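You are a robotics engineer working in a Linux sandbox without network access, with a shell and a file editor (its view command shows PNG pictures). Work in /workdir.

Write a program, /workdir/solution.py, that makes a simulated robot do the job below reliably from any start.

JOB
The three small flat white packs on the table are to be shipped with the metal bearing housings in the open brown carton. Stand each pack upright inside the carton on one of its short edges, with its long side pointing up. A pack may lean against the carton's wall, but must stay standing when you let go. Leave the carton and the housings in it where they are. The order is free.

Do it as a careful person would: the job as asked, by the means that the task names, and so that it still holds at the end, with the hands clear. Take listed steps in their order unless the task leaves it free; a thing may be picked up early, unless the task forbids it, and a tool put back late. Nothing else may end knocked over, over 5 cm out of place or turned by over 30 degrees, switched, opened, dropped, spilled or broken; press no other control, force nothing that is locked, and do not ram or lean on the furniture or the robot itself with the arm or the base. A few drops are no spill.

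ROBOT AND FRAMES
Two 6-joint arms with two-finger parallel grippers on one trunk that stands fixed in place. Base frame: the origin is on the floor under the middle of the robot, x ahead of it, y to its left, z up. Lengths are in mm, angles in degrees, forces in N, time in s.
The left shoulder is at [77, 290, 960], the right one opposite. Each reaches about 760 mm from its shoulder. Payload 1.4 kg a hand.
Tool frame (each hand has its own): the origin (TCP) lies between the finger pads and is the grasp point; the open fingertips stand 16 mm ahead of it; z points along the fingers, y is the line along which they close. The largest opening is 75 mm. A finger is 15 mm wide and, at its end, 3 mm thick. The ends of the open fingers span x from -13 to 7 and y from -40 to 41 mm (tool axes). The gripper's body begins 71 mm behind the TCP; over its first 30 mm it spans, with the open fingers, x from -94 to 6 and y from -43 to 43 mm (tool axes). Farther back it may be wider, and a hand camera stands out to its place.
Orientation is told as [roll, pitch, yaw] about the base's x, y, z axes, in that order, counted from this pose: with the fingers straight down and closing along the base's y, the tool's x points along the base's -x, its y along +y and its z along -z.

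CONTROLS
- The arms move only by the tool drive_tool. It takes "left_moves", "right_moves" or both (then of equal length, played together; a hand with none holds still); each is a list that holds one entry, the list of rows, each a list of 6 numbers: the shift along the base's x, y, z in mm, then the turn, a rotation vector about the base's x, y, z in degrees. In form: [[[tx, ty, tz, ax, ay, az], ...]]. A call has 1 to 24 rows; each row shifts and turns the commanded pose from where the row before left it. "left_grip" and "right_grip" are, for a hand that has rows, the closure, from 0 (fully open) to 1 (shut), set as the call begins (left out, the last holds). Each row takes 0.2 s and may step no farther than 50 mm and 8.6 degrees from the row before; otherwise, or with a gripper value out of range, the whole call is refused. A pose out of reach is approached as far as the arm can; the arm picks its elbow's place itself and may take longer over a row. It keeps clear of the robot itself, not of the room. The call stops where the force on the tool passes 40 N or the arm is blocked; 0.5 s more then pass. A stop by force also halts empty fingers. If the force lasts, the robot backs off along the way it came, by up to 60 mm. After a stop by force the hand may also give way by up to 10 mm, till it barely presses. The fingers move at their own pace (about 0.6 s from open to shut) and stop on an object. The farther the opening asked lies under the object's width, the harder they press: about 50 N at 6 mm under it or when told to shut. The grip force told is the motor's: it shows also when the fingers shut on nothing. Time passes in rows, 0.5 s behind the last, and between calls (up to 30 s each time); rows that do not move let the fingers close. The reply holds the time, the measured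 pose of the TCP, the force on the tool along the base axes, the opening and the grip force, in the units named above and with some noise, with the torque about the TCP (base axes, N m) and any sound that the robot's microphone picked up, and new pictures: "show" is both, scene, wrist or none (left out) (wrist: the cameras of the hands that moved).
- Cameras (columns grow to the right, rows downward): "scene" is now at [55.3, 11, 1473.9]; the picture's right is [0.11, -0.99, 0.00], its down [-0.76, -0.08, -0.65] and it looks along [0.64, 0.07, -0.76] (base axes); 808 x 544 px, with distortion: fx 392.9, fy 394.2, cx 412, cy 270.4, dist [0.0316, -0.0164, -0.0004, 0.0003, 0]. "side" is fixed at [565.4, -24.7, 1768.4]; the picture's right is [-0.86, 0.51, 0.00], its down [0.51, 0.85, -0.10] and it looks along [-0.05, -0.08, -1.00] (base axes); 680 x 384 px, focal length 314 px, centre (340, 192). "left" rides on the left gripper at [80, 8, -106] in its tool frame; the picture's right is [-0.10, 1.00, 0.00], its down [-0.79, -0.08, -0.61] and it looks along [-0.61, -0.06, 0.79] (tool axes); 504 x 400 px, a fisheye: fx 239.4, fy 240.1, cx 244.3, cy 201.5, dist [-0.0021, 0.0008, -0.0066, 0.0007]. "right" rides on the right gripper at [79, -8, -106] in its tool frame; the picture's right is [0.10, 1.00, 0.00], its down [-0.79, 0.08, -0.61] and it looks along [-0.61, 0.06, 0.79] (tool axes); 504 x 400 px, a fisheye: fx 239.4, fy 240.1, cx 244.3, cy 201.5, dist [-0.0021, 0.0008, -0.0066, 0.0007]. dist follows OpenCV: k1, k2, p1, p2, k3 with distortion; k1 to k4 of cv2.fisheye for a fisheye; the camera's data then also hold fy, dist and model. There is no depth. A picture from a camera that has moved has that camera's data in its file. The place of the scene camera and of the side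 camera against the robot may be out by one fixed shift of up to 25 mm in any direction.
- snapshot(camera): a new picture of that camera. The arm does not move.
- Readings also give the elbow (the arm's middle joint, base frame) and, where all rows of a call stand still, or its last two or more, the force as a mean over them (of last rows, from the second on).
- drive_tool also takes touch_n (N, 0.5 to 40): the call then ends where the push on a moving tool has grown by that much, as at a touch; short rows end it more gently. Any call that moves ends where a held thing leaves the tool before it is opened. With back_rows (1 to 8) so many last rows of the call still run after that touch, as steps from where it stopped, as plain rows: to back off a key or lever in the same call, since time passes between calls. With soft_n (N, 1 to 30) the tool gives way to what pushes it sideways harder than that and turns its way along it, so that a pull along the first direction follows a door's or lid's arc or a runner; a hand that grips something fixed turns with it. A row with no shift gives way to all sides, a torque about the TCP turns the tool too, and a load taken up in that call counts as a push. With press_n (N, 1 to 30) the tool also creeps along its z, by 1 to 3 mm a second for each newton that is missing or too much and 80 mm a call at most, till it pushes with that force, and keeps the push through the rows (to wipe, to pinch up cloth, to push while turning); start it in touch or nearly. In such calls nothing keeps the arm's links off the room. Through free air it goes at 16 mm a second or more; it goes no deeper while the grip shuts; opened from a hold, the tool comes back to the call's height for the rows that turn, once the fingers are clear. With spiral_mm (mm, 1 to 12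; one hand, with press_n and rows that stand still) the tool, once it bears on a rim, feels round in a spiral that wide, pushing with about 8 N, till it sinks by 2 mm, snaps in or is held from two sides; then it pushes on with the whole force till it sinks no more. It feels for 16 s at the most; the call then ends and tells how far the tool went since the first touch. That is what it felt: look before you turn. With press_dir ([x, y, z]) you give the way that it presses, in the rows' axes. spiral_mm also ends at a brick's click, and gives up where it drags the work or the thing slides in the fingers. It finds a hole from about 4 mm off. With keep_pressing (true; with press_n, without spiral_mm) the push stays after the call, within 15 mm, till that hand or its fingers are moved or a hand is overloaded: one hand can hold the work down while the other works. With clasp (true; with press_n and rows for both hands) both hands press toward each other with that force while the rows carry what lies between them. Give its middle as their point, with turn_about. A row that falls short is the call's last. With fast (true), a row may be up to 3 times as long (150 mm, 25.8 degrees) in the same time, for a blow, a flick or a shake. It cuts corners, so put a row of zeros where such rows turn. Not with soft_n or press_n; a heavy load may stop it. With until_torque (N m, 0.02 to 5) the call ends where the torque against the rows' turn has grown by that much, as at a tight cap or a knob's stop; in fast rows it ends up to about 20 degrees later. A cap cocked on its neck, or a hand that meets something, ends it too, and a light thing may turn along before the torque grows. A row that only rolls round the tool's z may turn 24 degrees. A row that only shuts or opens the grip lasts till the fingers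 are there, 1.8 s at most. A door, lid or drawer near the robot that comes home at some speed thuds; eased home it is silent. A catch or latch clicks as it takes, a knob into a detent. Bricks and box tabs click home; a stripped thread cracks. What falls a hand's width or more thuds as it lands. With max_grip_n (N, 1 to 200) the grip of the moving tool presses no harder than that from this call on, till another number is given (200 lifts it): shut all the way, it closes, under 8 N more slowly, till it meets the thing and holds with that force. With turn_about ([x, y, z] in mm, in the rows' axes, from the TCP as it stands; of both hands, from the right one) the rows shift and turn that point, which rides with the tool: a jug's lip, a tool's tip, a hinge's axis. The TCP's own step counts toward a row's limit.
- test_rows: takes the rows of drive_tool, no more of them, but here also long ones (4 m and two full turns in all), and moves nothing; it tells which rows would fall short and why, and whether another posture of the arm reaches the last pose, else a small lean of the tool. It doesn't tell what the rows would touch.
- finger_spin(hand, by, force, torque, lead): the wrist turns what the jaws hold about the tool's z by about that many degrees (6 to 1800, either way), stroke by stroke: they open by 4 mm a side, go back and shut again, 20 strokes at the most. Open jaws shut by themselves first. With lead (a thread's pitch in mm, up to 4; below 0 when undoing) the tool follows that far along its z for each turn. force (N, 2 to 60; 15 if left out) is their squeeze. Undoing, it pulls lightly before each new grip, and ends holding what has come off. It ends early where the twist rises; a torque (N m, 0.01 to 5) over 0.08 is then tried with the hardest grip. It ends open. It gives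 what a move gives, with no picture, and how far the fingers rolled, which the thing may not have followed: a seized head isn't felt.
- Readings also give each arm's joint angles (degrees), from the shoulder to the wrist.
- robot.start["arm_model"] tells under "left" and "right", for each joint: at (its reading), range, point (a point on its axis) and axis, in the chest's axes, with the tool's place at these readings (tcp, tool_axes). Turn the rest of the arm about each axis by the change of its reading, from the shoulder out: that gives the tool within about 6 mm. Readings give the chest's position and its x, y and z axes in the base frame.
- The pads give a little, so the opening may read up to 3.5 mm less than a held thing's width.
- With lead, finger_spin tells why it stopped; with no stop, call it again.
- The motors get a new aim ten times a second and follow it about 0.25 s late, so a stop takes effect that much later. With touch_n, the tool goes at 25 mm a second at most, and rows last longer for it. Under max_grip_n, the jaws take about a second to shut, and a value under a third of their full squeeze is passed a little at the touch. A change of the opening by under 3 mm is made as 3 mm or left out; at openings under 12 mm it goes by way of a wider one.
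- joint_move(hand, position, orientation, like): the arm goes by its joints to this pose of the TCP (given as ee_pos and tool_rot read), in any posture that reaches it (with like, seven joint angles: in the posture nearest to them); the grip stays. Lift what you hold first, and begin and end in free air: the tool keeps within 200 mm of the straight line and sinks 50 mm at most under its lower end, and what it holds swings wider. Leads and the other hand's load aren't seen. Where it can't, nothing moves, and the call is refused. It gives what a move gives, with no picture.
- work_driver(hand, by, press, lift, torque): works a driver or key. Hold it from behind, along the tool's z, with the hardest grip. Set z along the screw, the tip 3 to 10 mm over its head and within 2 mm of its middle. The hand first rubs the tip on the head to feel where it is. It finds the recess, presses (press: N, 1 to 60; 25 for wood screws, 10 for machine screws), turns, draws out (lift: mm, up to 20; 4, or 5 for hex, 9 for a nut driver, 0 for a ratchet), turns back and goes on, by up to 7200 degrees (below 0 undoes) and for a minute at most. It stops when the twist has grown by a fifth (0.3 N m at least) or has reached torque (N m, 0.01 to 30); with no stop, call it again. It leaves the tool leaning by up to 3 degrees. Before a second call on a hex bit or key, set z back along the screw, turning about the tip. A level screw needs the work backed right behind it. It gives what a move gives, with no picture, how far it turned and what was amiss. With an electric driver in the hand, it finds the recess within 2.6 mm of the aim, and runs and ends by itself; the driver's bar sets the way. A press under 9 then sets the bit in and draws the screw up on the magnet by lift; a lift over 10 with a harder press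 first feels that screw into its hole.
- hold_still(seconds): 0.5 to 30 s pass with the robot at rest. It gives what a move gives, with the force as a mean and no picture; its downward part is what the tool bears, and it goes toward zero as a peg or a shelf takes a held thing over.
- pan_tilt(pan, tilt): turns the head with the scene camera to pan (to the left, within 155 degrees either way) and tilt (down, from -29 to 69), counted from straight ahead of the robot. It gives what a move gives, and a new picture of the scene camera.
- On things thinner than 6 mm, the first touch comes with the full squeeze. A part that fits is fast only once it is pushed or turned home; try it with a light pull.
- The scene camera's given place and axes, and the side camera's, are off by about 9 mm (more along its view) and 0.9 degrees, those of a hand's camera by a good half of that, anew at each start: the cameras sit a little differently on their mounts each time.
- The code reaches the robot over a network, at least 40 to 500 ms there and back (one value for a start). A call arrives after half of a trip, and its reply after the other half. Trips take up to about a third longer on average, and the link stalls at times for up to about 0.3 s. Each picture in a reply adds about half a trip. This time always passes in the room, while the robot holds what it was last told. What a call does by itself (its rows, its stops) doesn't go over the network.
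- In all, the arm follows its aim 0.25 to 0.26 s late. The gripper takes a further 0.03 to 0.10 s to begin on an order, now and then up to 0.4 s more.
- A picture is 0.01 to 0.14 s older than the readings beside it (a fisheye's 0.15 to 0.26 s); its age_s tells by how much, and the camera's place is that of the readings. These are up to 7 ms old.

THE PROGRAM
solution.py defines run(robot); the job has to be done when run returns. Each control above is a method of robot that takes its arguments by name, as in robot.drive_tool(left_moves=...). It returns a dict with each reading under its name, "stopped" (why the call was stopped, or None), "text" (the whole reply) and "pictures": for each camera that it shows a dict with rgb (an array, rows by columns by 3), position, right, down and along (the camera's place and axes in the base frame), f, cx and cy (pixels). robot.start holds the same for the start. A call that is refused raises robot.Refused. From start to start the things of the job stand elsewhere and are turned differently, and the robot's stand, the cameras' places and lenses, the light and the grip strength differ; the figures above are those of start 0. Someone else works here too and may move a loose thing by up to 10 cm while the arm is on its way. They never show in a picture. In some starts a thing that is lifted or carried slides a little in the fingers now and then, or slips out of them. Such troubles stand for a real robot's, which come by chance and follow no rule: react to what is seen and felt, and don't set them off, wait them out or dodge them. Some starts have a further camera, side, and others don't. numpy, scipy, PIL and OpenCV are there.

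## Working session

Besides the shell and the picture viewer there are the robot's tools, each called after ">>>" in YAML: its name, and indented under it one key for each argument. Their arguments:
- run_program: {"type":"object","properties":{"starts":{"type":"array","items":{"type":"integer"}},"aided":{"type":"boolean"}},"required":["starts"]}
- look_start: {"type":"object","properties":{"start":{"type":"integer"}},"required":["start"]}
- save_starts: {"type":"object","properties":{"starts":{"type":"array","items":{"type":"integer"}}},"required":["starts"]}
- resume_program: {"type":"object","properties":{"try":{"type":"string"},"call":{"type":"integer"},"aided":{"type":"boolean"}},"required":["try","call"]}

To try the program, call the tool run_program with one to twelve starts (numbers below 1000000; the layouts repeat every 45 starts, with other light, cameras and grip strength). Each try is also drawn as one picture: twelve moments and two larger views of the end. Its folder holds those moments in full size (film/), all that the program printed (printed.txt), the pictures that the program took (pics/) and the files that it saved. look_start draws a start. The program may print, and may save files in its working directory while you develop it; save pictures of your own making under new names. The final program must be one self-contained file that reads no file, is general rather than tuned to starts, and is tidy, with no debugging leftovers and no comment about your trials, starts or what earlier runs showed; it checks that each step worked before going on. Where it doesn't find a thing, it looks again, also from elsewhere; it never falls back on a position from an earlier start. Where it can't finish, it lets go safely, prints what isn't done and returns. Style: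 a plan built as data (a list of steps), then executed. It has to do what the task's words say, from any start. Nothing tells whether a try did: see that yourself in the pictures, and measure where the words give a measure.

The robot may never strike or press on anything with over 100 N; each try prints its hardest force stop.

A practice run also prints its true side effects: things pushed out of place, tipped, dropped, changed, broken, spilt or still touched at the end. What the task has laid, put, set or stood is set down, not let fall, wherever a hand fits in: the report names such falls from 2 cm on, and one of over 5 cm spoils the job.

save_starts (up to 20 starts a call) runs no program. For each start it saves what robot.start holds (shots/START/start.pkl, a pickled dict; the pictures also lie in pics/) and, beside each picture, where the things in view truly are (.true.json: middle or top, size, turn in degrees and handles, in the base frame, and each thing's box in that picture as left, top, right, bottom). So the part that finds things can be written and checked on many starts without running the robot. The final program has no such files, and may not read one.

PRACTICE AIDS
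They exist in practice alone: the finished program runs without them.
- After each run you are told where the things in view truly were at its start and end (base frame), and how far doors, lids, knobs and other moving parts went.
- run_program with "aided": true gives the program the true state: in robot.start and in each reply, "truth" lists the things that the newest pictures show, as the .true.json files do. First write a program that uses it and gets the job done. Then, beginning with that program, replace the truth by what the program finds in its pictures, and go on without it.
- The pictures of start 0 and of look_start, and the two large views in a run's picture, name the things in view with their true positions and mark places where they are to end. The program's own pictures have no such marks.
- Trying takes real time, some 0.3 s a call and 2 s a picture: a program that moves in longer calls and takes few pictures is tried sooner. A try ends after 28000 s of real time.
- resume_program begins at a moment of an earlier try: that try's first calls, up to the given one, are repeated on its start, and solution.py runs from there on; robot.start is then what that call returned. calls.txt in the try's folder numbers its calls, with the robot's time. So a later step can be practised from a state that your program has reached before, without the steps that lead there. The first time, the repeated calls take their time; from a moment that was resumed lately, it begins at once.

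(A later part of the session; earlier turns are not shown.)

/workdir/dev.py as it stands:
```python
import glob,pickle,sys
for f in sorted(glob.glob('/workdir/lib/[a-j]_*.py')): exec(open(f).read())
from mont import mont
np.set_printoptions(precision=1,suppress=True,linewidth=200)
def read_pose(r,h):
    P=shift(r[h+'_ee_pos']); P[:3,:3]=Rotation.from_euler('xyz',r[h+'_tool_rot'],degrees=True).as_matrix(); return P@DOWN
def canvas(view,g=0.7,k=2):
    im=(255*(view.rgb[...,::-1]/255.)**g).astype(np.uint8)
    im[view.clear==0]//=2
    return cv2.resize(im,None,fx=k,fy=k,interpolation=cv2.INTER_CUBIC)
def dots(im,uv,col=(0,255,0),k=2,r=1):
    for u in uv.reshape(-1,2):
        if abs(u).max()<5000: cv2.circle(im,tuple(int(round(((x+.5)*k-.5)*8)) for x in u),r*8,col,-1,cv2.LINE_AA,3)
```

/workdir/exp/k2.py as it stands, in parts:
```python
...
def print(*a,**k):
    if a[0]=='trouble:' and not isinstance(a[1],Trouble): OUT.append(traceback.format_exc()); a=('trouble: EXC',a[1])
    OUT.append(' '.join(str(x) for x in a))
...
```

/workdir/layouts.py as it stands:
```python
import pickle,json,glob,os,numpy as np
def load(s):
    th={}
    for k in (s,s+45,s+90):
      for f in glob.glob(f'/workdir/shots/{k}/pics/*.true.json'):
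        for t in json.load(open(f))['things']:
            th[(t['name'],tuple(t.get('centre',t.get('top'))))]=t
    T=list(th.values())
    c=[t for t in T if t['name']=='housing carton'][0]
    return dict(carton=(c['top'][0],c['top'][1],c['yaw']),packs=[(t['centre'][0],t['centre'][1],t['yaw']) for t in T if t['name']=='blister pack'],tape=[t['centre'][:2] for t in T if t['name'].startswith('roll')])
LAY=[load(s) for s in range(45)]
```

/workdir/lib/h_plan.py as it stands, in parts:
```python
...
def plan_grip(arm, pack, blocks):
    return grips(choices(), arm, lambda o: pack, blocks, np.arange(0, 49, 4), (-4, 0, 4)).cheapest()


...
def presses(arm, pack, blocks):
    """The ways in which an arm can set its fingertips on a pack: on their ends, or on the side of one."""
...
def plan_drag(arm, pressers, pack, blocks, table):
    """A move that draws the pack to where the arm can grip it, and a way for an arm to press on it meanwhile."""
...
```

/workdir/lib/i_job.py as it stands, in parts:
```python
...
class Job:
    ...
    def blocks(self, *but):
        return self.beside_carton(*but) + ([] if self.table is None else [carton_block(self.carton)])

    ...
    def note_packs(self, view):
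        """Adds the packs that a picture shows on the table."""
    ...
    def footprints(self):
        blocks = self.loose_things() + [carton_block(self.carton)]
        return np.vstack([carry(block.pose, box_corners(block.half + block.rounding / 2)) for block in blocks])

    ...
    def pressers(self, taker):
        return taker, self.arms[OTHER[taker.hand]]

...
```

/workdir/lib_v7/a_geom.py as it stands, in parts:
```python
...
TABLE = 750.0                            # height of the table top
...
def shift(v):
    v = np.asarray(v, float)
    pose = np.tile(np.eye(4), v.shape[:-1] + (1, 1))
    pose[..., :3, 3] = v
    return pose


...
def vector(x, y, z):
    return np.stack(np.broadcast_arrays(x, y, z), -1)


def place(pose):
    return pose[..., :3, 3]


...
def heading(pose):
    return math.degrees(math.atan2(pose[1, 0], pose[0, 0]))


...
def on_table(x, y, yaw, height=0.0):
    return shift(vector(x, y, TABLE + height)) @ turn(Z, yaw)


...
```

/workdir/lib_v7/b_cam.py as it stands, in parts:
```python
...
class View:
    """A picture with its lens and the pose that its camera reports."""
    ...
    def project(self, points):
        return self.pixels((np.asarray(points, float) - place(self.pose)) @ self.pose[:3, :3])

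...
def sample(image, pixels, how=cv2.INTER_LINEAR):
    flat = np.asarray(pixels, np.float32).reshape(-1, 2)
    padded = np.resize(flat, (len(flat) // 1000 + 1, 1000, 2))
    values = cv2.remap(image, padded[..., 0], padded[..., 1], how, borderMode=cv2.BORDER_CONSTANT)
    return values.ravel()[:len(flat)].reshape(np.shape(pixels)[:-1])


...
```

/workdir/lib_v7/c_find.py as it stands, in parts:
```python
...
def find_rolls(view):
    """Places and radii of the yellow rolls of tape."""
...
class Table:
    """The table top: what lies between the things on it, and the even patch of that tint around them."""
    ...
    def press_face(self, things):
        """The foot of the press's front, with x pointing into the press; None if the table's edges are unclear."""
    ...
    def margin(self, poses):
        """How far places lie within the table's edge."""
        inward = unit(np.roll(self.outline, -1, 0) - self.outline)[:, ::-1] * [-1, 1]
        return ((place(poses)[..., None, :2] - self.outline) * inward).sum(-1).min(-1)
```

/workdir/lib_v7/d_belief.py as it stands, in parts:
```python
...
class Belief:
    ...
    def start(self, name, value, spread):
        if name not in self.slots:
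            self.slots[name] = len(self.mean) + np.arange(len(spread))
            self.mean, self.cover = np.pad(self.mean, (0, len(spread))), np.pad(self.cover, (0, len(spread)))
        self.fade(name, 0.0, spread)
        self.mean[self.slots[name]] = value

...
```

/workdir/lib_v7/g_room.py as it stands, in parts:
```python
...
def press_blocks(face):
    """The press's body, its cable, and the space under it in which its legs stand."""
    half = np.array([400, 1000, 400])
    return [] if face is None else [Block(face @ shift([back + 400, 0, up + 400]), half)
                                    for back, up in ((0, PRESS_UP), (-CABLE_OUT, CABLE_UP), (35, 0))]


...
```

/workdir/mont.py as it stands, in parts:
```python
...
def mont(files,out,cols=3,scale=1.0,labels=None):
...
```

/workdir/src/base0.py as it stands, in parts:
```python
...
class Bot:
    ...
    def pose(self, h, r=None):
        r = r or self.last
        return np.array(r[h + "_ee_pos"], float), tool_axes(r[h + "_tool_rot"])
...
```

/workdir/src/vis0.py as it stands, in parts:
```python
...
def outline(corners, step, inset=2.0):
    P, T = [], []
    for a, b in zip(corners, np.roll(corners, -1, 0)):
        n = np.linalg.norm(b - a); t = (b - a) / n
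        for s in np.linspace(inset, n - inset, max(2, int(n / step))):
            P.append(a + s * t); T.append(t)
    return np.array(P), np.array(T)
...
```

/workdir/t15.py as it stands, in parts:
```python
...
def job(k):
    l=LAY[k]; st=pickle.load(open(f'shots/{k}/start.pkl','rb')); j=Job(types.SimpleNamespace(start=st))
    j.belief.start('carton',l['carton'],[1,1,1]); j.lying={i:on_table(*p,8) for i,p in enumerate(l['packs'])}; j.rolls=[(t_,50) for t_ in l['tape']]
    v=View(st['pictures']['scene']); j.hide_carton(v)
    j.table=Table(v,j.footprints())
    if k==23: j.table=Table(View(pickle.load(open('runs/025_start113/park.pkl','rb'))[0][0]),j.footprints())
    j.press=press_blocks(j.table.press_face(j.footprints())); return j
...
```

>>> run_program:
  starts: [46,47,49,50,53,55]
  aided: true

```text
start 46: the program ran to its end; ended at 1779 s after 765 calls; force stops 0; side effects: none; picture: runs/036_start46/film.png
truly, at the start (base frame, mm): blister pack middle [596.0, -176.0, 758.0], turned -68.0 degrees; housing carton top [520.0, -7.0, 753.0], turned 22.0 degrees; blister pack middle [643.0, 200.0, 758.0], turned -90.0 degrees; blister pack middle [549.0, 280.0, 758.0], turned 169.0 degrees; bearing in the bearing housing middle [451.0, -5.0, 776.0], slid to 0.0 (shut 0.0, open 7.0); bearing housing middle [451.0, -5.0, 763.0], turned 22.0 degrees; bearing in the bearing housing middle [506.0, 17.0, 776.0], slid to 0.0 (shut 0.0, open 7.0); roll of hazard tape middle [448.0, 375.0, 774.0], turned -90.0 degrees; bearing housing middle [506.0, 17.0, 763.0], turned 22.0 degrees; open carton middle [520.0, -7.0, 806.0], turned 22.0 degrees; bearing in the bearing housing middle [568.0, 45.0, 776.0], slid to 0.0 (shut 0.0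, open 7.0); bearing in the bearing housing middle [466.0, -56.0, 776.0], slid to 0.0 (shut 0.0, open 7.0); bearing housing middle [568.0, 45.0, 763.0], turned 21.0 degrees; bearing housing middle [466.0, -56.0, 763.0], turned 20.0 degrees; bearing in the bearing housing middle [533.0, -31.0, 776.0], slid to 0.0 (shut 0.0, open 7.0); bearing housing middle [533.0, -31.0, 763.0], turned 22.0 degrees
truly, at the end (base frame, mm): blister pack middle [596.0, -176.0, 758.0], turned -68.0 degrees; housing carton top [531.0, -35.0, 753.0], turned 23.0 degrees; blister pack middle [477.0, 3.0, 788.0], turned -39.0 degrees; blister pack middle [434.0, -54.0, 788.0], turned 141.0 degrees; roll of hazard tape middle [448.0, 375.0, 774.0], turned -90.0 degrees
truly, parts that move: bearing in the bearing housing slides from 0 (shut) to 7 (open) mm: 0 at the start, 0 to 0 on the way, 0 at the end; servo press left start button slides from 0 (shut) to 5 (open) mm: -0 at the start, -0 to -0 on the way, -0 at the end
trouble: the pack does not hang in the fingers as it should
trouble: the right hand does not see the pack where it was
trouble: Q drop edge [ 75.  215.2  39.3]
trouble: Q edge
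trouble: the left hand did not get where it should
trouble: the right hand has no way to grip the pack
trouble: Q drop over [-27.8  22.6 176.4]
trouble: Q over
trouble: the right hand has no way to grip the pack
trouble: the right hand has no way to grip the pack
trouble: the right hand has no way to grip the pack
trouble: the right hand has no way to grip the pack
trouble: the right hand has no way to grip the pack
trouble: the right hand has no way to grip the pack
trouble: the right hand has no way to grip the pack
trouble: the right hand has no way to grip the pack
trouble: the right hand has no way to grip the pack
trouble: the right hand has no way to grip the pack
trouble: the right hand has no way to grip the pack
trouble: the right hand has no way to grip the pack
trouble: the right hand has no way to grip the pack
trouble: the right hand has no way to grip the pack
not done: 1 of the 3 packs could not be seen standing upright in the carton
done ['[-35.  56.  38.] 90', '[-97.  20.  38.] 90']

start 47: the program ran to its end; ended at 1054 s after 507 calls; force stops 0; side effects: none; picture: runs/036_start47/film.png
truly, at the start (base frame, mm): blister pack middle [508.0, -241.0, 758.0], turned 80.0 degrees; housing carton top [484.0, -72.0, 753.0], turned 162.0 degrees; blister pack middle [597.0, 124.0, 758.0], turned 39.0 degrees; blister pack middle [452.0, 163.0, 758.0], turned -130.0 degrees; bearing in the bearing housing middle [433.0, -26.0, 776.0], slid to 0.0 (shut 0.0, open 7.0); bearing housing middle [433.0, -26.0, 763.0], turned 163.0 degrees; bearing in the bearing housing middle [414.0, -81.0, 776.0], slid to 0.0 (shut 0.0, open 7.0); bearing housing middle [414.0, -81.0, 763.0], turned 161.0 degrees; bearing in the bearing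 housing middle [490.0, -45.0, 776.0], slid to 0.0 (shut 0.0, open 7.0); open carton middle [484.0, -72.0, 806.0], turned 162.0 degrees; bearing housing middle [490.0, -45.0, 763.0], turned 162.0 degrees; roll of hazard tape middle [448.0, 325.0, 774.0], turned -90.0 degrees; bearing in the bearing housing middle [479.0, -99.0, 776.0], slid to 0.0 (shut 0.0, open 7.0); bearing housing middle [479.0, -99.0, 763.0], turned 162.0 degrees; bearing in the bearing housing middle [557.0, -70.0, 776.0], slid to 0.0 (shut 0.0, open 7.0); bearing housing middle [557.0, -70.0, 763.0], turned 160.0 degrees
truly, at the end (base frame, mm): blister pack middle [491.0, -132.0, 788.0], turned 131.0 degrees; housing carton top [484.0, -72.0, 753.0], turned 162.0 degrees; blister pack middle [465.0, -5.0, 788.0], turned 131.0 degrees; blister pack middle [561.0, -100.0, 799.0], turned 70.0 degrees; roll of hazard tape middle [448.0, 325.0, 774.0], turned -90.0 degrees
truly, parts that move: bearing in the bearing housing slides from 0 (shut) to 7 (open) mm: 0 at the start, 0 to 0 on the way, 0 at the end; servo press left start button slides from 0 (shut) to 5 (open) mm: -0 at the start, -0 to -0 on the way, -0 at the end
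trouble: the right hand does not see the pack where it was
trouble: Q drop edge [-68.  261.2  44.9]
trouble: Q edge
trouble: Q drop gap [ 49.4 -34.8 146.7]
trouble: Q gap
trouble: Q drop over [-45.3  26.6 162.3]
trouble: Q over
not done: 1 of the 3 packs could not be seen standing upright in the carton
done ['[ 25. -55.  38.] 90', '[82. -3. 49.] 108', '[-39.  58.  38.] 90']

start 49: the program ran to its end; ended at 772 s after 366 calls; force stops 0; side effects: none; picture: runs/036_start49/film.png
truly, at the start (base frame, mm): blister pack middle [393.0, -197.0, 758.0], turned -58.0 degrees; housing carton top [356.0, 41.0, 753.0], turned -101.0 degrees; blister pack middle [586.0, 157.0, 758.0], turned -131.0 degrees; blister pack middle [469.0, 251.0, 758.0], turned -157.0 degrees; bearing in the bearing housing middle [316.0, -16.0, 776.0], slid to 0.0 (shut 0.0, open 7.0); bearing in the bearing housing middle [374.0, -28.0, 776.0], slid to 0.0 (shut 0.0, open 7.0); bearing housing middle [316.0, -16.0, 763.0], turned -100.0 degrees; bearing housing middle [374.0, -28.0, 763.0], turned -102.0 degrees; open carton middle [356.0, 41.0, 806.0], turned -101.0 degrees; bearing in the bearing housing middle [345.0, 113.0, 776.0], slid to 0.0 (shut 0.0, open 7.0); bearing in the bearing housing middle [329.0, 43.0, 776.0], slid to 0.0 (shut 0.0, open 7.0); bearing in the bearing housing middle [384.0, 39.0, 776.0], slid to 0.0 (shut 0.0, open 7.0); bearing housing middle [329.0, 43.0, 763.0], turned -101.0 degrees; bearing housing middle [345.0, 113.0, 763.0], turned -103.0 degrees; bearing housing middle [384.0, 39.0, 763.0], turned -101.0 degrees; bearing in the bearing housing middle [395.0, 98.0, 776.0], slid to 0.0 (shut 0.0, open 7.0)
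truly, at the end (base frame, mm): blister pack middle [312.0, 103.0, 788.0], turned -70.0 degrees; housing carton top [356.0, 40.0, 753.0], turned -101.0 degrees; blister pack middle [394.0, 129.0, 788.0], turned 110.0 degrees; blister pack middle [296.0, -1.0, 788.0], turned 110.0 degrees; roll of hazard tape middle [371.0, 375.0, 774.0], turned -90.0 degrees; bearing in the bearing housing middle [344.0, 112.0, 776.0], slid to 0.0 (shut 0.0, open 7.0); bearing housing middle [344.0, 112.0, 763.0], turned -101.0 degrees; bearing in the bearing housing middle [395.0, 94.0, 776.0], slid to 0.0 (shut 0.0, open 7.0); bearing housing middle [395.0, 94.0, 763.0], turned -101.0 degrees
truly, parts that move: bearing in the bearing housing slides from 0 (shut) to 7 (open) mm: 0 at the start, 0 to 0 on the way, 0 at the end; servo press left start button slides from 0 (shut) to 5 (open) mm: -0 at the start, -0 to -0 on the way, -0 at the end; servo press cabinet door turns from 0 (shut) to 100 (open) degrees: 0 at the start, 0 to 0 on the way, 0 at the end
trouble: the pack slipped out of the fingers
trouble: the pack slipped out of the fingers
trouble: Q drop over [ 15.5  -2.6 166.2]
trouble: Q over
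trouble: Q drop edge [ 347.1 -213.1   43.5]
trouble: Q edge
trouble: the pack slipped out of the fingers
done ['[ 96. -20.  38.] 90', '[-52.  51.  38.] 90', '[53. 55. 38.] 90', '[ 95. -20.  38.] 90']

start 50: the program ran to its end; ended at 1313 s after 609 calls; force stops 0; side effects: none; picture: runs/036_start50/film.png
truly, at the start (base frame, mm): blister pack middle [505.0, -201.0, 758.0], turned -140.0 degrees; housing carton top [453.0, 16.0, 753.0], turned 119.0 degrees; blister pack middle [583.0, 312.0, 758.0], turned 73.0 degrees; blister pack middle [437.0, 231.0, 758.0], turned 89.0 degrees; roll of hazard tape middle [444.0, 375.0, 774.0], turned -90.0 degrees; bearing in the bearing housing middle [447.0, 85.0, 776.0], slid to 0.0 (shut 0.0, open 7.0); bearing in the bearing housing middle [395.0, 57.0, 776.0], slid to 0.0 (shut 0.0, open 7.0); bearing housing middle [447.0, 85.0, 763.0], turned 120.0 degrees; bearing housing middle [395.0, 57.0, 763.0], turned 118.0 degrees; open carton middle [453.0, 16.0, 806.0], turned 119.0 degrees; bearing in the bearing housing middle [475.0, 31.0, 776.0], slid to 0.0 (shut 0.0, open 7.0); bearing housing middle [475.0, 31.0, 763.0], turned 119.0 degrees; bearing in the bearing housing middle [431.0, 0.0, 776.0], slid to 0.0 (shut 0.0, open 7.0); bearing housing middle [431.0, 0.0, 763.0], turned 119.0 degrees; bearing in the bearing housing middle [460.0, -53.0, 776.0], slid to 0.0 (shut 0.0, open 7.0); bearing in the bearing housing middle [508.0, -32.0, 776.0], slid to 0.0 (shut 0.0, open 7.0)
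truly, at the end (base frame, mm): blister pack middle [388.0, 16.0, 788.0], turned 4.0 degrees; housing carton top [453.0, 16.0, 753.0], turned 119.0 degrees; blister pack middle [423.0, -50.0, 788.0], turned 4.0 degrees; blister pack middle [531.0, -1.0, 788.0], turned 4.0 degrees; roll of hazard tape middle [444.0, 375.0, 774.0], turned -90.0 degrees
truly, parts that move: bearing in the bearing housing slides from 0 (shut) to 7 (open) mm: 0 at the start, 0 to 0 on the way, 0 at the end
trouble: the pack does not hang in the fingers as it should
trouble: the pack does not hang in the fingers as it should
trouble: Q drop gap [ 52.8 -34.8 157.9]
trouble: Q gap
trouble: Q drop stand [-151.8  147.8   37.2]
trouble: Q stand
trouble: the left hand cannot get the pack down to the carton's floor
trouble: the pack has turned in the fingers
done ['[-32. -57.  38.] 90', '[ 43. -58.  38.] 90', '[53. 60. 38.] 90']

start 53: the program ran to its end; ended at 714 s after 182 calls; force stops 0; side effects: blister is still touched; picture: runs/036_start53/film.png
truly, at the start (base frame, mm): blister pack middle [473.0, -223.0, 758.0], turned -61.0 degrees; housing carton top [466.0, -30.0, 753.0], turned -18.0 degrees; blister pack middle [643.0, 218.0, 758.0], turned 25.0 degrees; blister pack middle [481.0, 139.0, 758.0], turned 178.0 degrees; bearing in the bearing housing middle [393.0, -32.0, 776.0], slid to 0.0 (shut 0.0, open 7.0); bearing in the bearing housing middle [460.0, -57.0, 776.0], slid to 0.0 (shut 0.0, open 7.0); bearing housing middle [393.0, -32.0, 763.0], turned -20.0 degrees; open carton middle [466.0, -30.0, 806.0], turned -18.0 degrees; bearing housing middle [460.0, -57.0, 763.0], turned -18.0 degrees; bearing in the bearing housing middle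 [517.0, -77.0, 776.0], slid to 0.0 (shut 0.0, open 7.0); bearing in the bearing housing middle [414.0, 16.0, 776.0], slid to 0.0 (shut 0.0, open 7.0); bearing housing middle [517.0, -77.0, 763.0], turned -17.0 degrees; bearing in the bearing housing middle [471.0, -3.0, 776.0], slid to 0.0 (shut 0.0, open 7.0); bearing housing middle [414.0, 16.0, 763.0], turned -18.0 degrees; bearing housing middle [471.0, -3.0, 763.0], turned -18.0 degrees; bearing in the bearing housing middle [536.0, -21.0, 776.0], slid to 0.0 (shut 0.0, open 7.0)
truly, at the end (base frame, mm): blister pack middle [473.0, -223.0, 758.0], turned -61.0 degrees; housing carton top [466.0, -30.0, 753.0], turned -18.0 degrees; blister pack middle [643.0, 218.0, 758.0], turned 25.0 degrees; blister pack middle [481.0, -48.0, 981.0], turned -112.0 degrees; open carton middle [466.0, -30.0, 806.0], turned -18.0 degrees; bearing in the bearing housing middle [460.0, -57.0, 776.0], slid to 0.0 (shut 0.0, open 7.0); bearing in the bearing housing middle [517.0, -77.0, 776.0], slid to 0.0 (shut 0.0, open 7.0); bearing in the bearing housing middle [471.0, -3.0, 776.0], slid to 0.0 (shut 0.0, open 7.0); bearing in the bearing housing middle [393.0, -32.0, 776.0], slid to 0.0 (shut 0.0, open 7.0); bearing housing middle [460.0, -57.0, 763.0], turned -18.0 degrees; bearing in the bearing housing middle [536.0, -21.0, 776.0], slid to 0.0 (shut 0.0, open 7.0); bearing housing middle [517.0, -77.0, 763.0], turned -17.0 degrees; bearing in the bearing housing middle [414.0, 16.0, 776.0], slid to 0.0 (shut 0.0, open 7.0); bearing housing middle [471.0, -3.0, 763.0], turned -18.0 degrees; bearing housing middle [393.0, -32.0, 763.0], turned -20.0 degrees; bearing housing middle [536.0, -21.0, 763.0], turned -19.0 degrees
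truly, parts that move: bearing in the bearing housing slides from 0 (shut) to 7 (open) mm: 0 at the start, 0 to 0 on the way, 0 at the end; servo press left start button slides from 0 (shut) to 5 (open) mm: -0 at the start, -0 to -0 on the way, -0 at the end
trouble: Q drop edge [188.9 -41.   41.5]
trouble: Q edge
trouble: the pack has been moved
trouble: there is no clear way for the right arm
trouble: there is no clear way for the right arm
trouble: there is no clear way for the right arm
trouble: there is no clear way for the right arm
trouble: there is no clear way for the right arm
trouble: there is no clear way for the right arm
trouble: there is no clear way for the right arm
trouble: there is no clear way for the right arm
trouble: there is no clear way for the right arm
trouble: there is no clear way for the right arm
trouble: there is no clear way for the right arm
trouble: there is no clear way for the right arm
trouble: there is no clear way for the right arm
trouble: there is no clear way for the right arm
trouble: there is no clear way for the right arm
trouble: there is no clear way for the right arm
trouble: there is no clear way for the right arm
trouble: there is no clear way for the right arm
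trouble: there is no clear way for the right arm
trouble: there is no clear way for the right arm
trouble: there is no clear way for the right arm
not done: 3 of the 3 packs could not be seen standing upright in the carton
done ['[ 20. -12. 231.] 58']

start 55: the program ran to its end; ended at 1238 s after 577 calls; force stops 0; side effects: none; picture: runs/036_start55/film.png
truly, at the start (base frame, mm): blister pack middle [515.0, -207.0, 758.0], turned -128.0 degrees; housing carton top [578.0, -23.0, 753.0], turned 32.0 degrees; blister pack middle [599.0, 211.0, 758.0], turned 168.0 degrees; blister pack middle [494.0, 226.0, 758.0], turned -19.0 degrees; roll of hazard tape middle [431.0, 375.0, 774.0], turned -90.0 degrees; bearing in the bearing housing middle [510.0, -33.0, 776.0], slid to 0.0 (shut 0.0, open 7.0); bearing housing middle [510.0, -33.0, 763.0], turned 32.0 degrees; bearing in the bearing housing middle [561.0, -2.0, 776.0], slid to 0.0 (shut 0.0, open 7.0); bearing housing middle [561.0, -2.0, 763.0], turned 32.0 degrees; open carton middle [578.0, -23.0, 806.0], turned 32.0 degrees; bearing in the bearing housing middle [616.0, 37.0, 776.0], slid to 0.0 (shut 0.0, open 7.0); bearing housing middle [616.0, 37.0, 763.0], turned 31.0 degrees; bearing in the bearing housing middle [533.0, -80.0, 776.0], slid to 0.0 (shut 0.0, open 7.0); bearing housing middle [533.0, -80.0, 763.0], turned 30.0 degrees; bearing in the bearing housing middle [595.0, -45.0, 776.0], slid to 0.0 (shut 0.0, open 7.0); bearing housing middle [595.0, -45.0, 763.0], turned 32.0 degrees
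truly, at the end (base frame, mm): blister pack middle [580.0, -87.0, 788.0], turned -67.0 degrees; housing carton top [578.0, -24.0, 753.0], turned 31.0 degrees; blister pack middle [519.0, 6.0, 788.0], turned 113.0 degrees; blister pack middle [604.0, 38.0, 761.0], turned -142.0 degrees; roll of hazard tape middle [431.0, 375.0, 774.0], turned -90.0 degrees
truly, parts that move: bearing in the bearing housing slides from 0 (shut) to 7 (open) mm: 0 at the start, 0 to 0 on the way, 0 at the end; servo press left start button slides from 0 (shut) to 5 (open) mm: -0 at the start, -0 to -0 on the way, -0 at the end
trouble: the left hand does not see the pack where it was
trouble: Q drop gap [-40.4  47.5 163.2]
trouble: Q gap
trouble: the right hand does not get down to the fallen pack
trouble: Q drop stand [-116.1  156.9   38.1]
trouble: Q stand
not done: 1 of the 3 packs could not be seen standing upright in the carton
done ['[-31. -55.  38.] 90', '[-35.  56.  38.] 90', '[54. 40. 11.] 180']
```

```bash
cd /workdir && cat > sg.sh <<'E'
#!/bin/bash
# sg.sh run start from to : compact story
grep -n "" /workdir/runs/$1_start$2/log.txt | sed -n "${3:-1},${4:-9999}p" | grep -v -E "\] carton|tips |housings|survey the|orient|lower #|plan_pivot|check that|${X:-ZZZ}" | sed -E 's/est\(c\) //; s/true-est/e/; s/ +/ /g; s/\[ /[/g; s/the //g; s/\.0( |$)/\1/g; s/([0-9])\.[0-9]?([] ])/\1\2/g; s/ t[0-9]+ / /; s/(grip pack) with (left|right) hand/\1/; s/ hand=.*//; s/ (arch|slope|inward|drop|rest)=[-0-9]+//g' | cut -c1-${W:-130}
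E
chmod +x sg.sh; grep -n "Q edge" runs/036_start46/log.txt; X="\] pack" ./sg.sh 036 46 60 260 | head -70
```

```text
52:trouble: Q edge
67: stray 8 n2 tilt 90 up 89 [45 211 24] e [7 -10 0] tilt 90
75: stray 6 n4 tilt 78 up 87 [48 203 25] e [4 -2 -0] tilt 90
76: fishing left cost=0 face=270 end=0 tilt=8 lean=0 twist=0 along=-11 opening=72
77: fishing right cost=2 face=270 end=0 tilt=48 lean=0 twist=0 along=-23 opening=72
78:#143 pick up fallen pack left
79: fishing left cost=0 face=270 end=0 tilt=8 lean=0 twist=0 along=-11 opening=72
81: stray 4 n5 tilt 74 up 84 [47 198 30] e [5 2 -5] tilt 90
82: fishing left cost=0 face=270 end=0 tilt=16 lean=0 twist=0 along=-23 opening=72
83: fish #149 n0 off [-0 -0 -0] F [-1 0 1] w 71.7
84: fish #150 n0 off [-0 0 -1] F [-0 -0 0] w 71.7
85: fish #151 n0 off [-0 0 -0] F [-2 1 1] w 71.7
86:#153 lay pack down for right hand left right 3
87: plan_handover cost=0 pack=[370 150 758]
88: TEXT 155 left hand out of reach, approached as far as arm can: row 5 (row 5: joint 4 at its end (1 is at shoulder); short [414
89: TEXT 158 left hand out of reach, approached as far as arm can: row 2 (row 2: joint 4 at its end (1 is at shoulder); short [425
90:trouble: left hand did not get where it should
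94:#165 lay pack down for right hand left right 3
95: plan_handover cost=0 pack=[370 150 758]
96: travel #170 n3 off [14 -4 -9] F [-2 -0 -0] w 15.6
97: TEXT 176 left hand out of reach, approached as far as arm can: row 3 (row 3: joint 4 at its end (1 is at shoulder); short [424
98:#177 grip pack right 3
100:trouble: right hand has no way to grip pack
115: stray 7 n2 tilt 5 up 85 [-89 219 10] e [6 -5 -2] tilt 0
119: stray 5 n4 tilt 4 up 88 [-88 213 12] e [5 0 -4] tilt 0
120:#196 grip pack left 2
124:#209 turn pack upright left -17
128:#221 stand pack in carton left cost=3 wall=3 along=-30 tip=6 lean=10
130:trouble: Q drop over [-27 22 176]
131: TEXT 227 heard: thud [487.6, -34.6, 976] [16.4, -30.9, -86] [5.2, -4.1, 2]
132:trouble: Q over
137: stray 3 n4 tilt 86 up 89 [-57 -57 29] e [-1 -3 -1] tilt 90
141: stray 2 n4 tilt 82 up 87 [-59 -55 29] e [0 -5 -1] tilt 90
154: stray 3 n4 tilt 87 up 88 [-58 -57 28] e [0 -3 -0] tilt 90
158: stray 3 n4 tilt 88 up 90 [-58 -61 27] e [0 -0 0] tilt 90
159: fishing left None
160: fishing right None
161: nudge left [-11 27 -0 ] cost=4 yaw=30 tilt=0 lean=-30 ahead=-6 aside=0
162: nudge right [-11 27 -0 ] cost=3 yaw=30 tilt=12 lean=-20 ahead=-2 aside=0
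163:#263 draw fallen pack into open right
164: nudge #268 n1 off [0 0 0] F [-0 0 1] w 0
169: stray 7 n4 tilt 70 up 90 [-57 -49 28] e [0 -0 0] tilt 117
173: stray 8 n4 tilt 68 up 90 [-57 -50 29] e [0 0 -0] tilt 117
174: fishing left cost=5 face=270 end=0 tilt=8 lean=0 twist=0 along=11 opening=34
175: fishing right cost=5 face=270 end=0 tilt=24 lean=0 twist=0 along=11 opening=34
176:#288 pick up fallen pack left
177: fishing left cost=5 face=270 end=0 tilt=8 lean=0 twist=0 along=11 opening=34
179: stray 7 n5 tilt 64 up 88 [-58 -51 31 ] e [1 1 -2 ] tilt 117
180: fishing left cost=5 face=270 end=0 tilt=8 lean=0 twist=0 along=11 opening=34
181: fish #296 n1 off [-0 0 0] F [-4 3 0 ] w 34.2
182: fish #297 n0 off [0 -0 -0] F [-3 2 0] w 34.2
183: fish #301 n3 off [-1 1 -3] F [4 -1 -1] w 34.2
184:#303 lay pack down for right hand left right 3
185: plan_handover cost=0 pack=[370 90 758]
186:#307 grip pack right 3
190:#321 turn pack upright right -11
194:#336 stand pack in carton right cost=4 wall=0 along=24 tip=6 lean=8
205: standing 1.00 [0 21 3] [-97 24 38] e [0 -3 0 ] tilt 90
206:#359 draw pack nearer left 0
207: plan_drag cost=10 move=[-96 -25 0 ] arm=left press=(cost=3 aside=0 tilt=28 roll=-105 spot=0.0)
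210:#375 grip pack left 0
214:#390 turn pack upright left -17
218:#406 stand pack in carton left cost=3 wall=3 along=-36 tip=6 lean=10
229: standing 1.00 [3 -35 4] [-36 57 38] e [1 -0 0 ] tilt 90
230:#430 grip pack right 1
231:trouble: right hand has no way to grip pack
244: stray 0 n4 tilt 89 up 2 [-86 24 44] e [-10 -4 -6] tilt 90
247: stray 7 n2 tilt 1 up 90 [5 -155 10] e [-0 0 -2] tilt 0
251: stray 7 n4 tilt 1 up 89 [5 -156 10] e [-0 1 -2] tilt 0
252:#455 grip pack right 0
253:trouble: right hand has no way to grip pack
```

```bash
cd /workdir && ./sg.sh 036 53 | head -36
```

```text
16:#24 grip pack right 0
17: [7] pack 1 [481 131 176] [-41 163 8 ] e [3 1 0 ] tilt 0
18: grip #31 n3 off [2 2 7] F [5 11 -0] w 65.9
19: [8] pack 1 [480 132 176] [-42 163 8 ] e [4 1 0 ] tilt 0
20: [9] pack 1 [480 131 176] [-42 162 8] e [4 3 0 ] tilt 0
21:#41 turn pack upright right -9
25:#54 stand pack in carton right cost=0 wall=1 along=-30 tip=0 lean=6
26:trouble: Q drop edge [188 -41 41]
27:trouble: Q edge
34:#68 draw pack nearer left 0
35: plan_drag cost=8 move=[28 -28 0 ] arm=left press=(cost=4 aside=0 tilt=34 roll=-90 spot=0.0)
36: [17] pack 1 [624 241 29] [93 284 8 ] e [-1 5 0 ] tilt 0
38:trouble: pack has been moved
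49: stray 8 n2 tilt 89 up 88 [189 -71 25] e [-0 0 -0] tilt 90
53: stray 7 n4 tilt 89 up 87 [189 -71 25] e [0 0 -0] tilt 90
54: fishing left None
55: fishing right cost=2 face=270 end=0 tilt=40 lean=0 twist=0 along=-11 opening=72
56:#92 pick up fallen pack right
57: fishing right cost=2 face=270 end=0 tilt=40 lean=0 twist=0 along=-11 opening=72
59: stray 7 n5 tilt 89 up 87 [189 -71 25] e [0 0 -0] tilt 90
60: fishing right cost=2 face=270 end=0 tilt=40 lean=0 twist=0 along=-23 opening=72
61: fish #101 n3 off [-1 0 -2] F [1 -0 -0] w 74.5
62: fish #105 n3 off [-0 -1 1] F [-12 -0 -0] w 74.5
63: fish #109 n3 off [-1 -0 -1] F [-2 0 0] w 74.5
64:#111 lay pack down for right hand right right 3
65: plan_handover cost=0 pack=[400 210 758]
66:trouble: there is no clear way for right arm
71:#117 lay pack down for right hand right right 3
72: plan_handover cost=0 pack=[400 210 758]
73:trouble: there is no clear way for right arm
77:#121 lay pack down for right hand right right 3
78: plan_handover cost=0 pack=[400 210 758]
79:trouble: there is no clear way for right arm
83:#125 lay pack down for right hand right right 3
84: plan_handover cost=0 pack=[400 210 758]
85:trouble: there is no clear way for right arm
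```

```bash
cd /workdir && sed -n '228,232p' runs/036_start46/log.txt | cut -c1-150; grep -n "\] carton" runs/036_start46/log.txt | awk '{print $1,$2,$4,$5,$6,$7,$8}' | head -14; cat > t71.py <<'E'
from t15 import *
j=job(1); j.belief.start('carton',[531,-35,23],[1,1,1]); j.lying={0:on_table(596,-176,-68,8)}
print(place(j.press[0].pose@shift([-400,0,-400])),heading(j.press[0].pose))
for h,a in j.arms.items():
    print(h,plan_grip(a,j.lying[0],j.blocks(0)),len(presses(a,j.lying[0],j.blocks(0))), plan_drag(a,j.pressers(a),j.lying[0],j.blocks(0),j.table))
E
OMP_NUM_THREADS=1 python t71.py
```

```text
  [99] carton 0.78  [534.2 -21.7  24.2]
  standing 1.00 [  3.  -35.3   4.7]  est(c) [-36.  57.  38.] true-est [ 1.1 -0.9  0. ] tilt 90
#430 t907.0 grip the pack with the right hand right 1
trouble: the right hand has no way to grip the pack
#431 t911.2 survey the table
2: [0] 0.84 (14,) [510.6 0.5 23.4]
5: [1] 0.94 (70,) [511.5 6.7 23.3]
6: [2] 0.00 (25,) [511.5 6.7 23.3]
7: [3] 0.85 (25,) [512.7 18.3 23.1]
8: [4] 0.78 [511.2 12.6 23.3] 
12: [5] 0.87 (70,) [515.1 14.4 23.6]
13: [6] 0.89 (25,) [517.8 15.9 23.9]
15: [7] 0.86 [518. 15.7 23.9] 
22: [11] 0.90 [517.6 17.9 23.8] swing
27: [13] 0.87 (110,) [529.5 -3.7 25.
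28: [14] 0.92 (25,) [533.4 -6.1 25.1]
36: [17] 0.81 [532.7 -7.5 25.1] 
47: [23] 0.70 [533.5 -8.8 25.4] swing
49: [24] 0.74 [533.4 -8.8 25.4] swing
[748.   12.9 880. ] 0.9877624511718749
left None 0 None
right None 283 namespace(cost=np.float64(18.899865072398157), move=array([-96.6, -25.9,   0. ]), grip=namespace(cost=np.float64(18.899865072398157), length=np.int64(100), toward=np.int64(195), end=np.int64(180), tilt=np.int64(28), lean=np.int64(0)), arm=<dev.Arm object at 0x7f460733a350>, press=namespace(cost=np.float64(2.39), aside=np.int64(0), tilt=np.int64(16), roll=np.int64(-105), spot=np.int64(0)))
```

View /workdir/runs/036_start46/film.png

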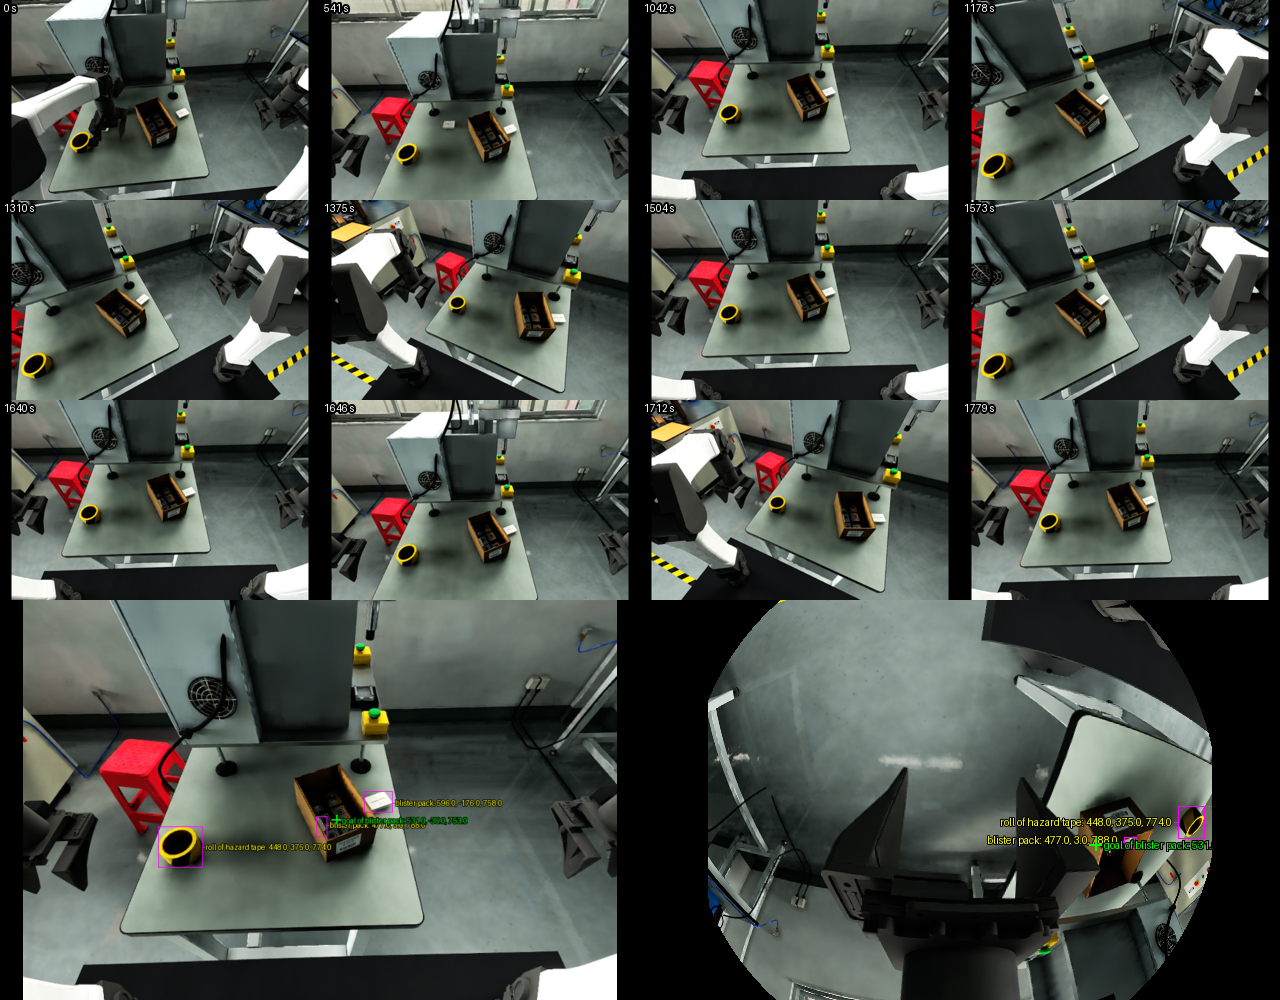

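```bash
cd /workdir && cat > t71.py <<'E'
from t15 import *
L=pickle.load(open('runs/036_start46/log.pkl','rb'))
for i,l in enumerate(L):
    if 'hand' in l or l['carton'] is None: continue
    j=job(1); C=l['carton']; j.belief.start('carton',[*place(C)[:2],heading(C)],[1,1,1]); v=View(l['pic']); v.pose=l['cam']; j.lying={}; j.note_packs(v); j.rolls=find_rolls(v)
    j.table=Table(v,j.footprints()); f=j.table.press_face(j.footprints()); j.press=press_blocks(f)
    k=[k for k,p in j.lying.items() if p[1,3]<-100]
    if not k: print(i,'none'); continue
    P=j.lying[k[0]]; a=j.arms['right']; d=plan_drag(a,j.pressers(a),P,j.blocks(k[0]),j.table)
    print(i,place(C),place(P),round(heading(P)),'margin',j.table.margin(P).round(),f is not None and place(f),len(presses(a,P,j.blocks(k[0]))),d and (d.cost,d.move))
E
OMP_NUM_THREADS=1 python t71.py
```

```text
0 [510.6   0.5 750. ] [ 597.5 -169.6  758. ] 113 margin 35.0 False 479 None
7 [518.   15.7 750. ] [ 607.1 -153.8  758. ] 114 margin 35.0 False 447 None
17 [532.7  -7.5 750. ] [ 609.8 -151.5  758. ] 114 margin 35.0 False 326 None
25 [533.5  -8.8 750. ] [ 610.6 -151.3  758. ] 115 margin 35.0 False 321 None
26 [533.8 -11.7 750. ] [ 612.2 -154.8  758. ] 114 margin 35.0 [725.   0. 750.] 155 None
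27 [533.6  -7.4 750. ] [ 608.6 -148.5  758. ] 114 margin 35.0 False 324 None
28 [538.8 -14.2 750. ] [ 617.5 -162.5  758. ] 115 margin 35.0 False 324 None
29 [537. -18. 750.] [ 607.6 -163.2  758. ] 114 margin 35.0 False 340 None
39 [536.4 -17.  750. ] [ 610.6 -160.4  758. ] 113 margin 35.0 False 329 None
40 [538.4 -12.  750. ] [ 613.5 -156.7  758. ] 113 margin 37.0 [738.1  16.  750. ] 207 None
41 [537.5 -14.7 750. ] [ 609.7 -156.5  758. ] 113 margin 37.0 False 328 None
42 [540.4 -20.2 750. ] [ 616.4 -169.4  758. ] 112 margin 37.0 [740.7  12.3 750. ] 220 None
43 [538.9 -22.3 750. ] [ 608.6 -167.4  758. ] 113 margin 35.0 False 339 None
62 [530.8 -22.1 750. ] [ 604.6 -166.   758. ] 113 margin 35.0 False 350 None
63 [530.5 -23.7 750. ] [ 607.6 -167.1  758. ] 113 margin 37.0 [734.3   9.2 750. ] 202 None
64 [532. -18. 750.] [ 603.9 -159.5  758. ] 112 margin 37.0 False 345 None
65 [535.  -24.7 750. ] [ 610.6 -173.   758. ] 113 margin 37.0 [729.2 -11.8 750. ] 177 None
66 [533.4 -26.1 750. ] [ 602.9 -171.1  758. ] 113 margin 35.0 False 359 None
100 [534.1 -22.3 750. ] [ 605.8 -166.3  758. ] 113 margin 35.0 False 347 None
101 [533.8 -18.  750. ] [ 608.2 -161.9  758. ] 112 margin 35.0 False 338 None
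102 [533.1 -18.1 750. ] [ 605.3 -158.3  758. ] 112 margin 37.0 False 335 None
103 [536.4 -23.3 750. ] [ 612.3 -171.2  758. ] 113 margin 37.0 False 342 None
104 [535.1 -24.4 750. ] [ 605.1 -169.2  758. ] 113 margin 37.0 False 351 None
```

```bash
cd /workdir && cat > t72.py <<'E'
from t15 import *
ims=[];lab=[]
def top(v,j,name):
    P=vector(*np.mgrid[950:100:-3,750:-650:-3],TABLE); uv=v.project(P)
    im=np.stack([sample(v.rgb[...,c],uv) for c in (2,1,0)],-1).astype(np.uint8); im[sample(v.clear,uv,cv2.INTER_NEAREST)==0]//=2
    o=np.c_[(750-j.table.outline[:,1])/3,(950-j.table.outline[:,0])/3].astype(np.int32); cv2.polylines(im,[o],True,(0,255,0),1)
    ims.append(im); lab.append(name)
L=pickle.load(open('runs/036_start46/log.pkl','rb'))
for i in (0,26):
    l=L[i]; j=job(1); C=l['carton']; j.belief.start('carton',[*place(C)[:2],heading(C)],[1,1,1]); v=View(l['pic']); v.pose=l['cam']; j.lying={}; j.note_packs(v); j.rolls=find_rolls(v)
    j.table=Table(v,j.footprints()); top(v,j,f'46.{i}')
for k in (0,3,4,9,13,22,30):
    j=job(k); v=View(pickle.load(open(f'shots/{k}/start.pkl','rb'))['pictures']['scene']); top(v,j,str(k))
mont(ims,'v/a.png',3,1,lab)
out=[]
for k in range(45):
    j=job(k); (cx,cy),(w,h),a=cv2.minAreaRect(j.table.outline)
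    if a>45: w,h,a=h,w,a-90
    out.append(f"{k}:{w:.0f}x{h:.0f}@{a:.0f}"+('' if j.press else '!'))
print(' '.join(out))
E
OMP_NUM_THREADS=1 python t72.py
```

```text
0:580x681@1 1:398x680@0 2:374x688@-1 3:653x691@1 4:636x556@2 5:615x683@0 6:590x620@0 7:620x699@0 8:717x490@10 9:635x700@0 10:441x715@0 11:402x705@-0 12:593x619@0 13:571x627@2 14:395x695@-0 15:585x673@0 16:584x659@-1 17:681x707@-0 18:400x707@0! 19:620x630@0! 20:402x630@0 21:610x670@0 22:620x609@2 23:711x565@44 24:605x686@-1 25:615x706@0 26:595x663@0 27:575x616@0 28:625x701@-0 29:610x625@0 30:625x700@0 31:266x642@-3 32:595x690@0 33:377x686@-1 34:640x699@0 35:635x710@-0 36:334x648@-1! 37:615x690@0 38:608x641@-1 39:590x654@0 40:452x690@0 41:595x711@0 42:565x655@0 43:610x512@0 44:626x700@0
```

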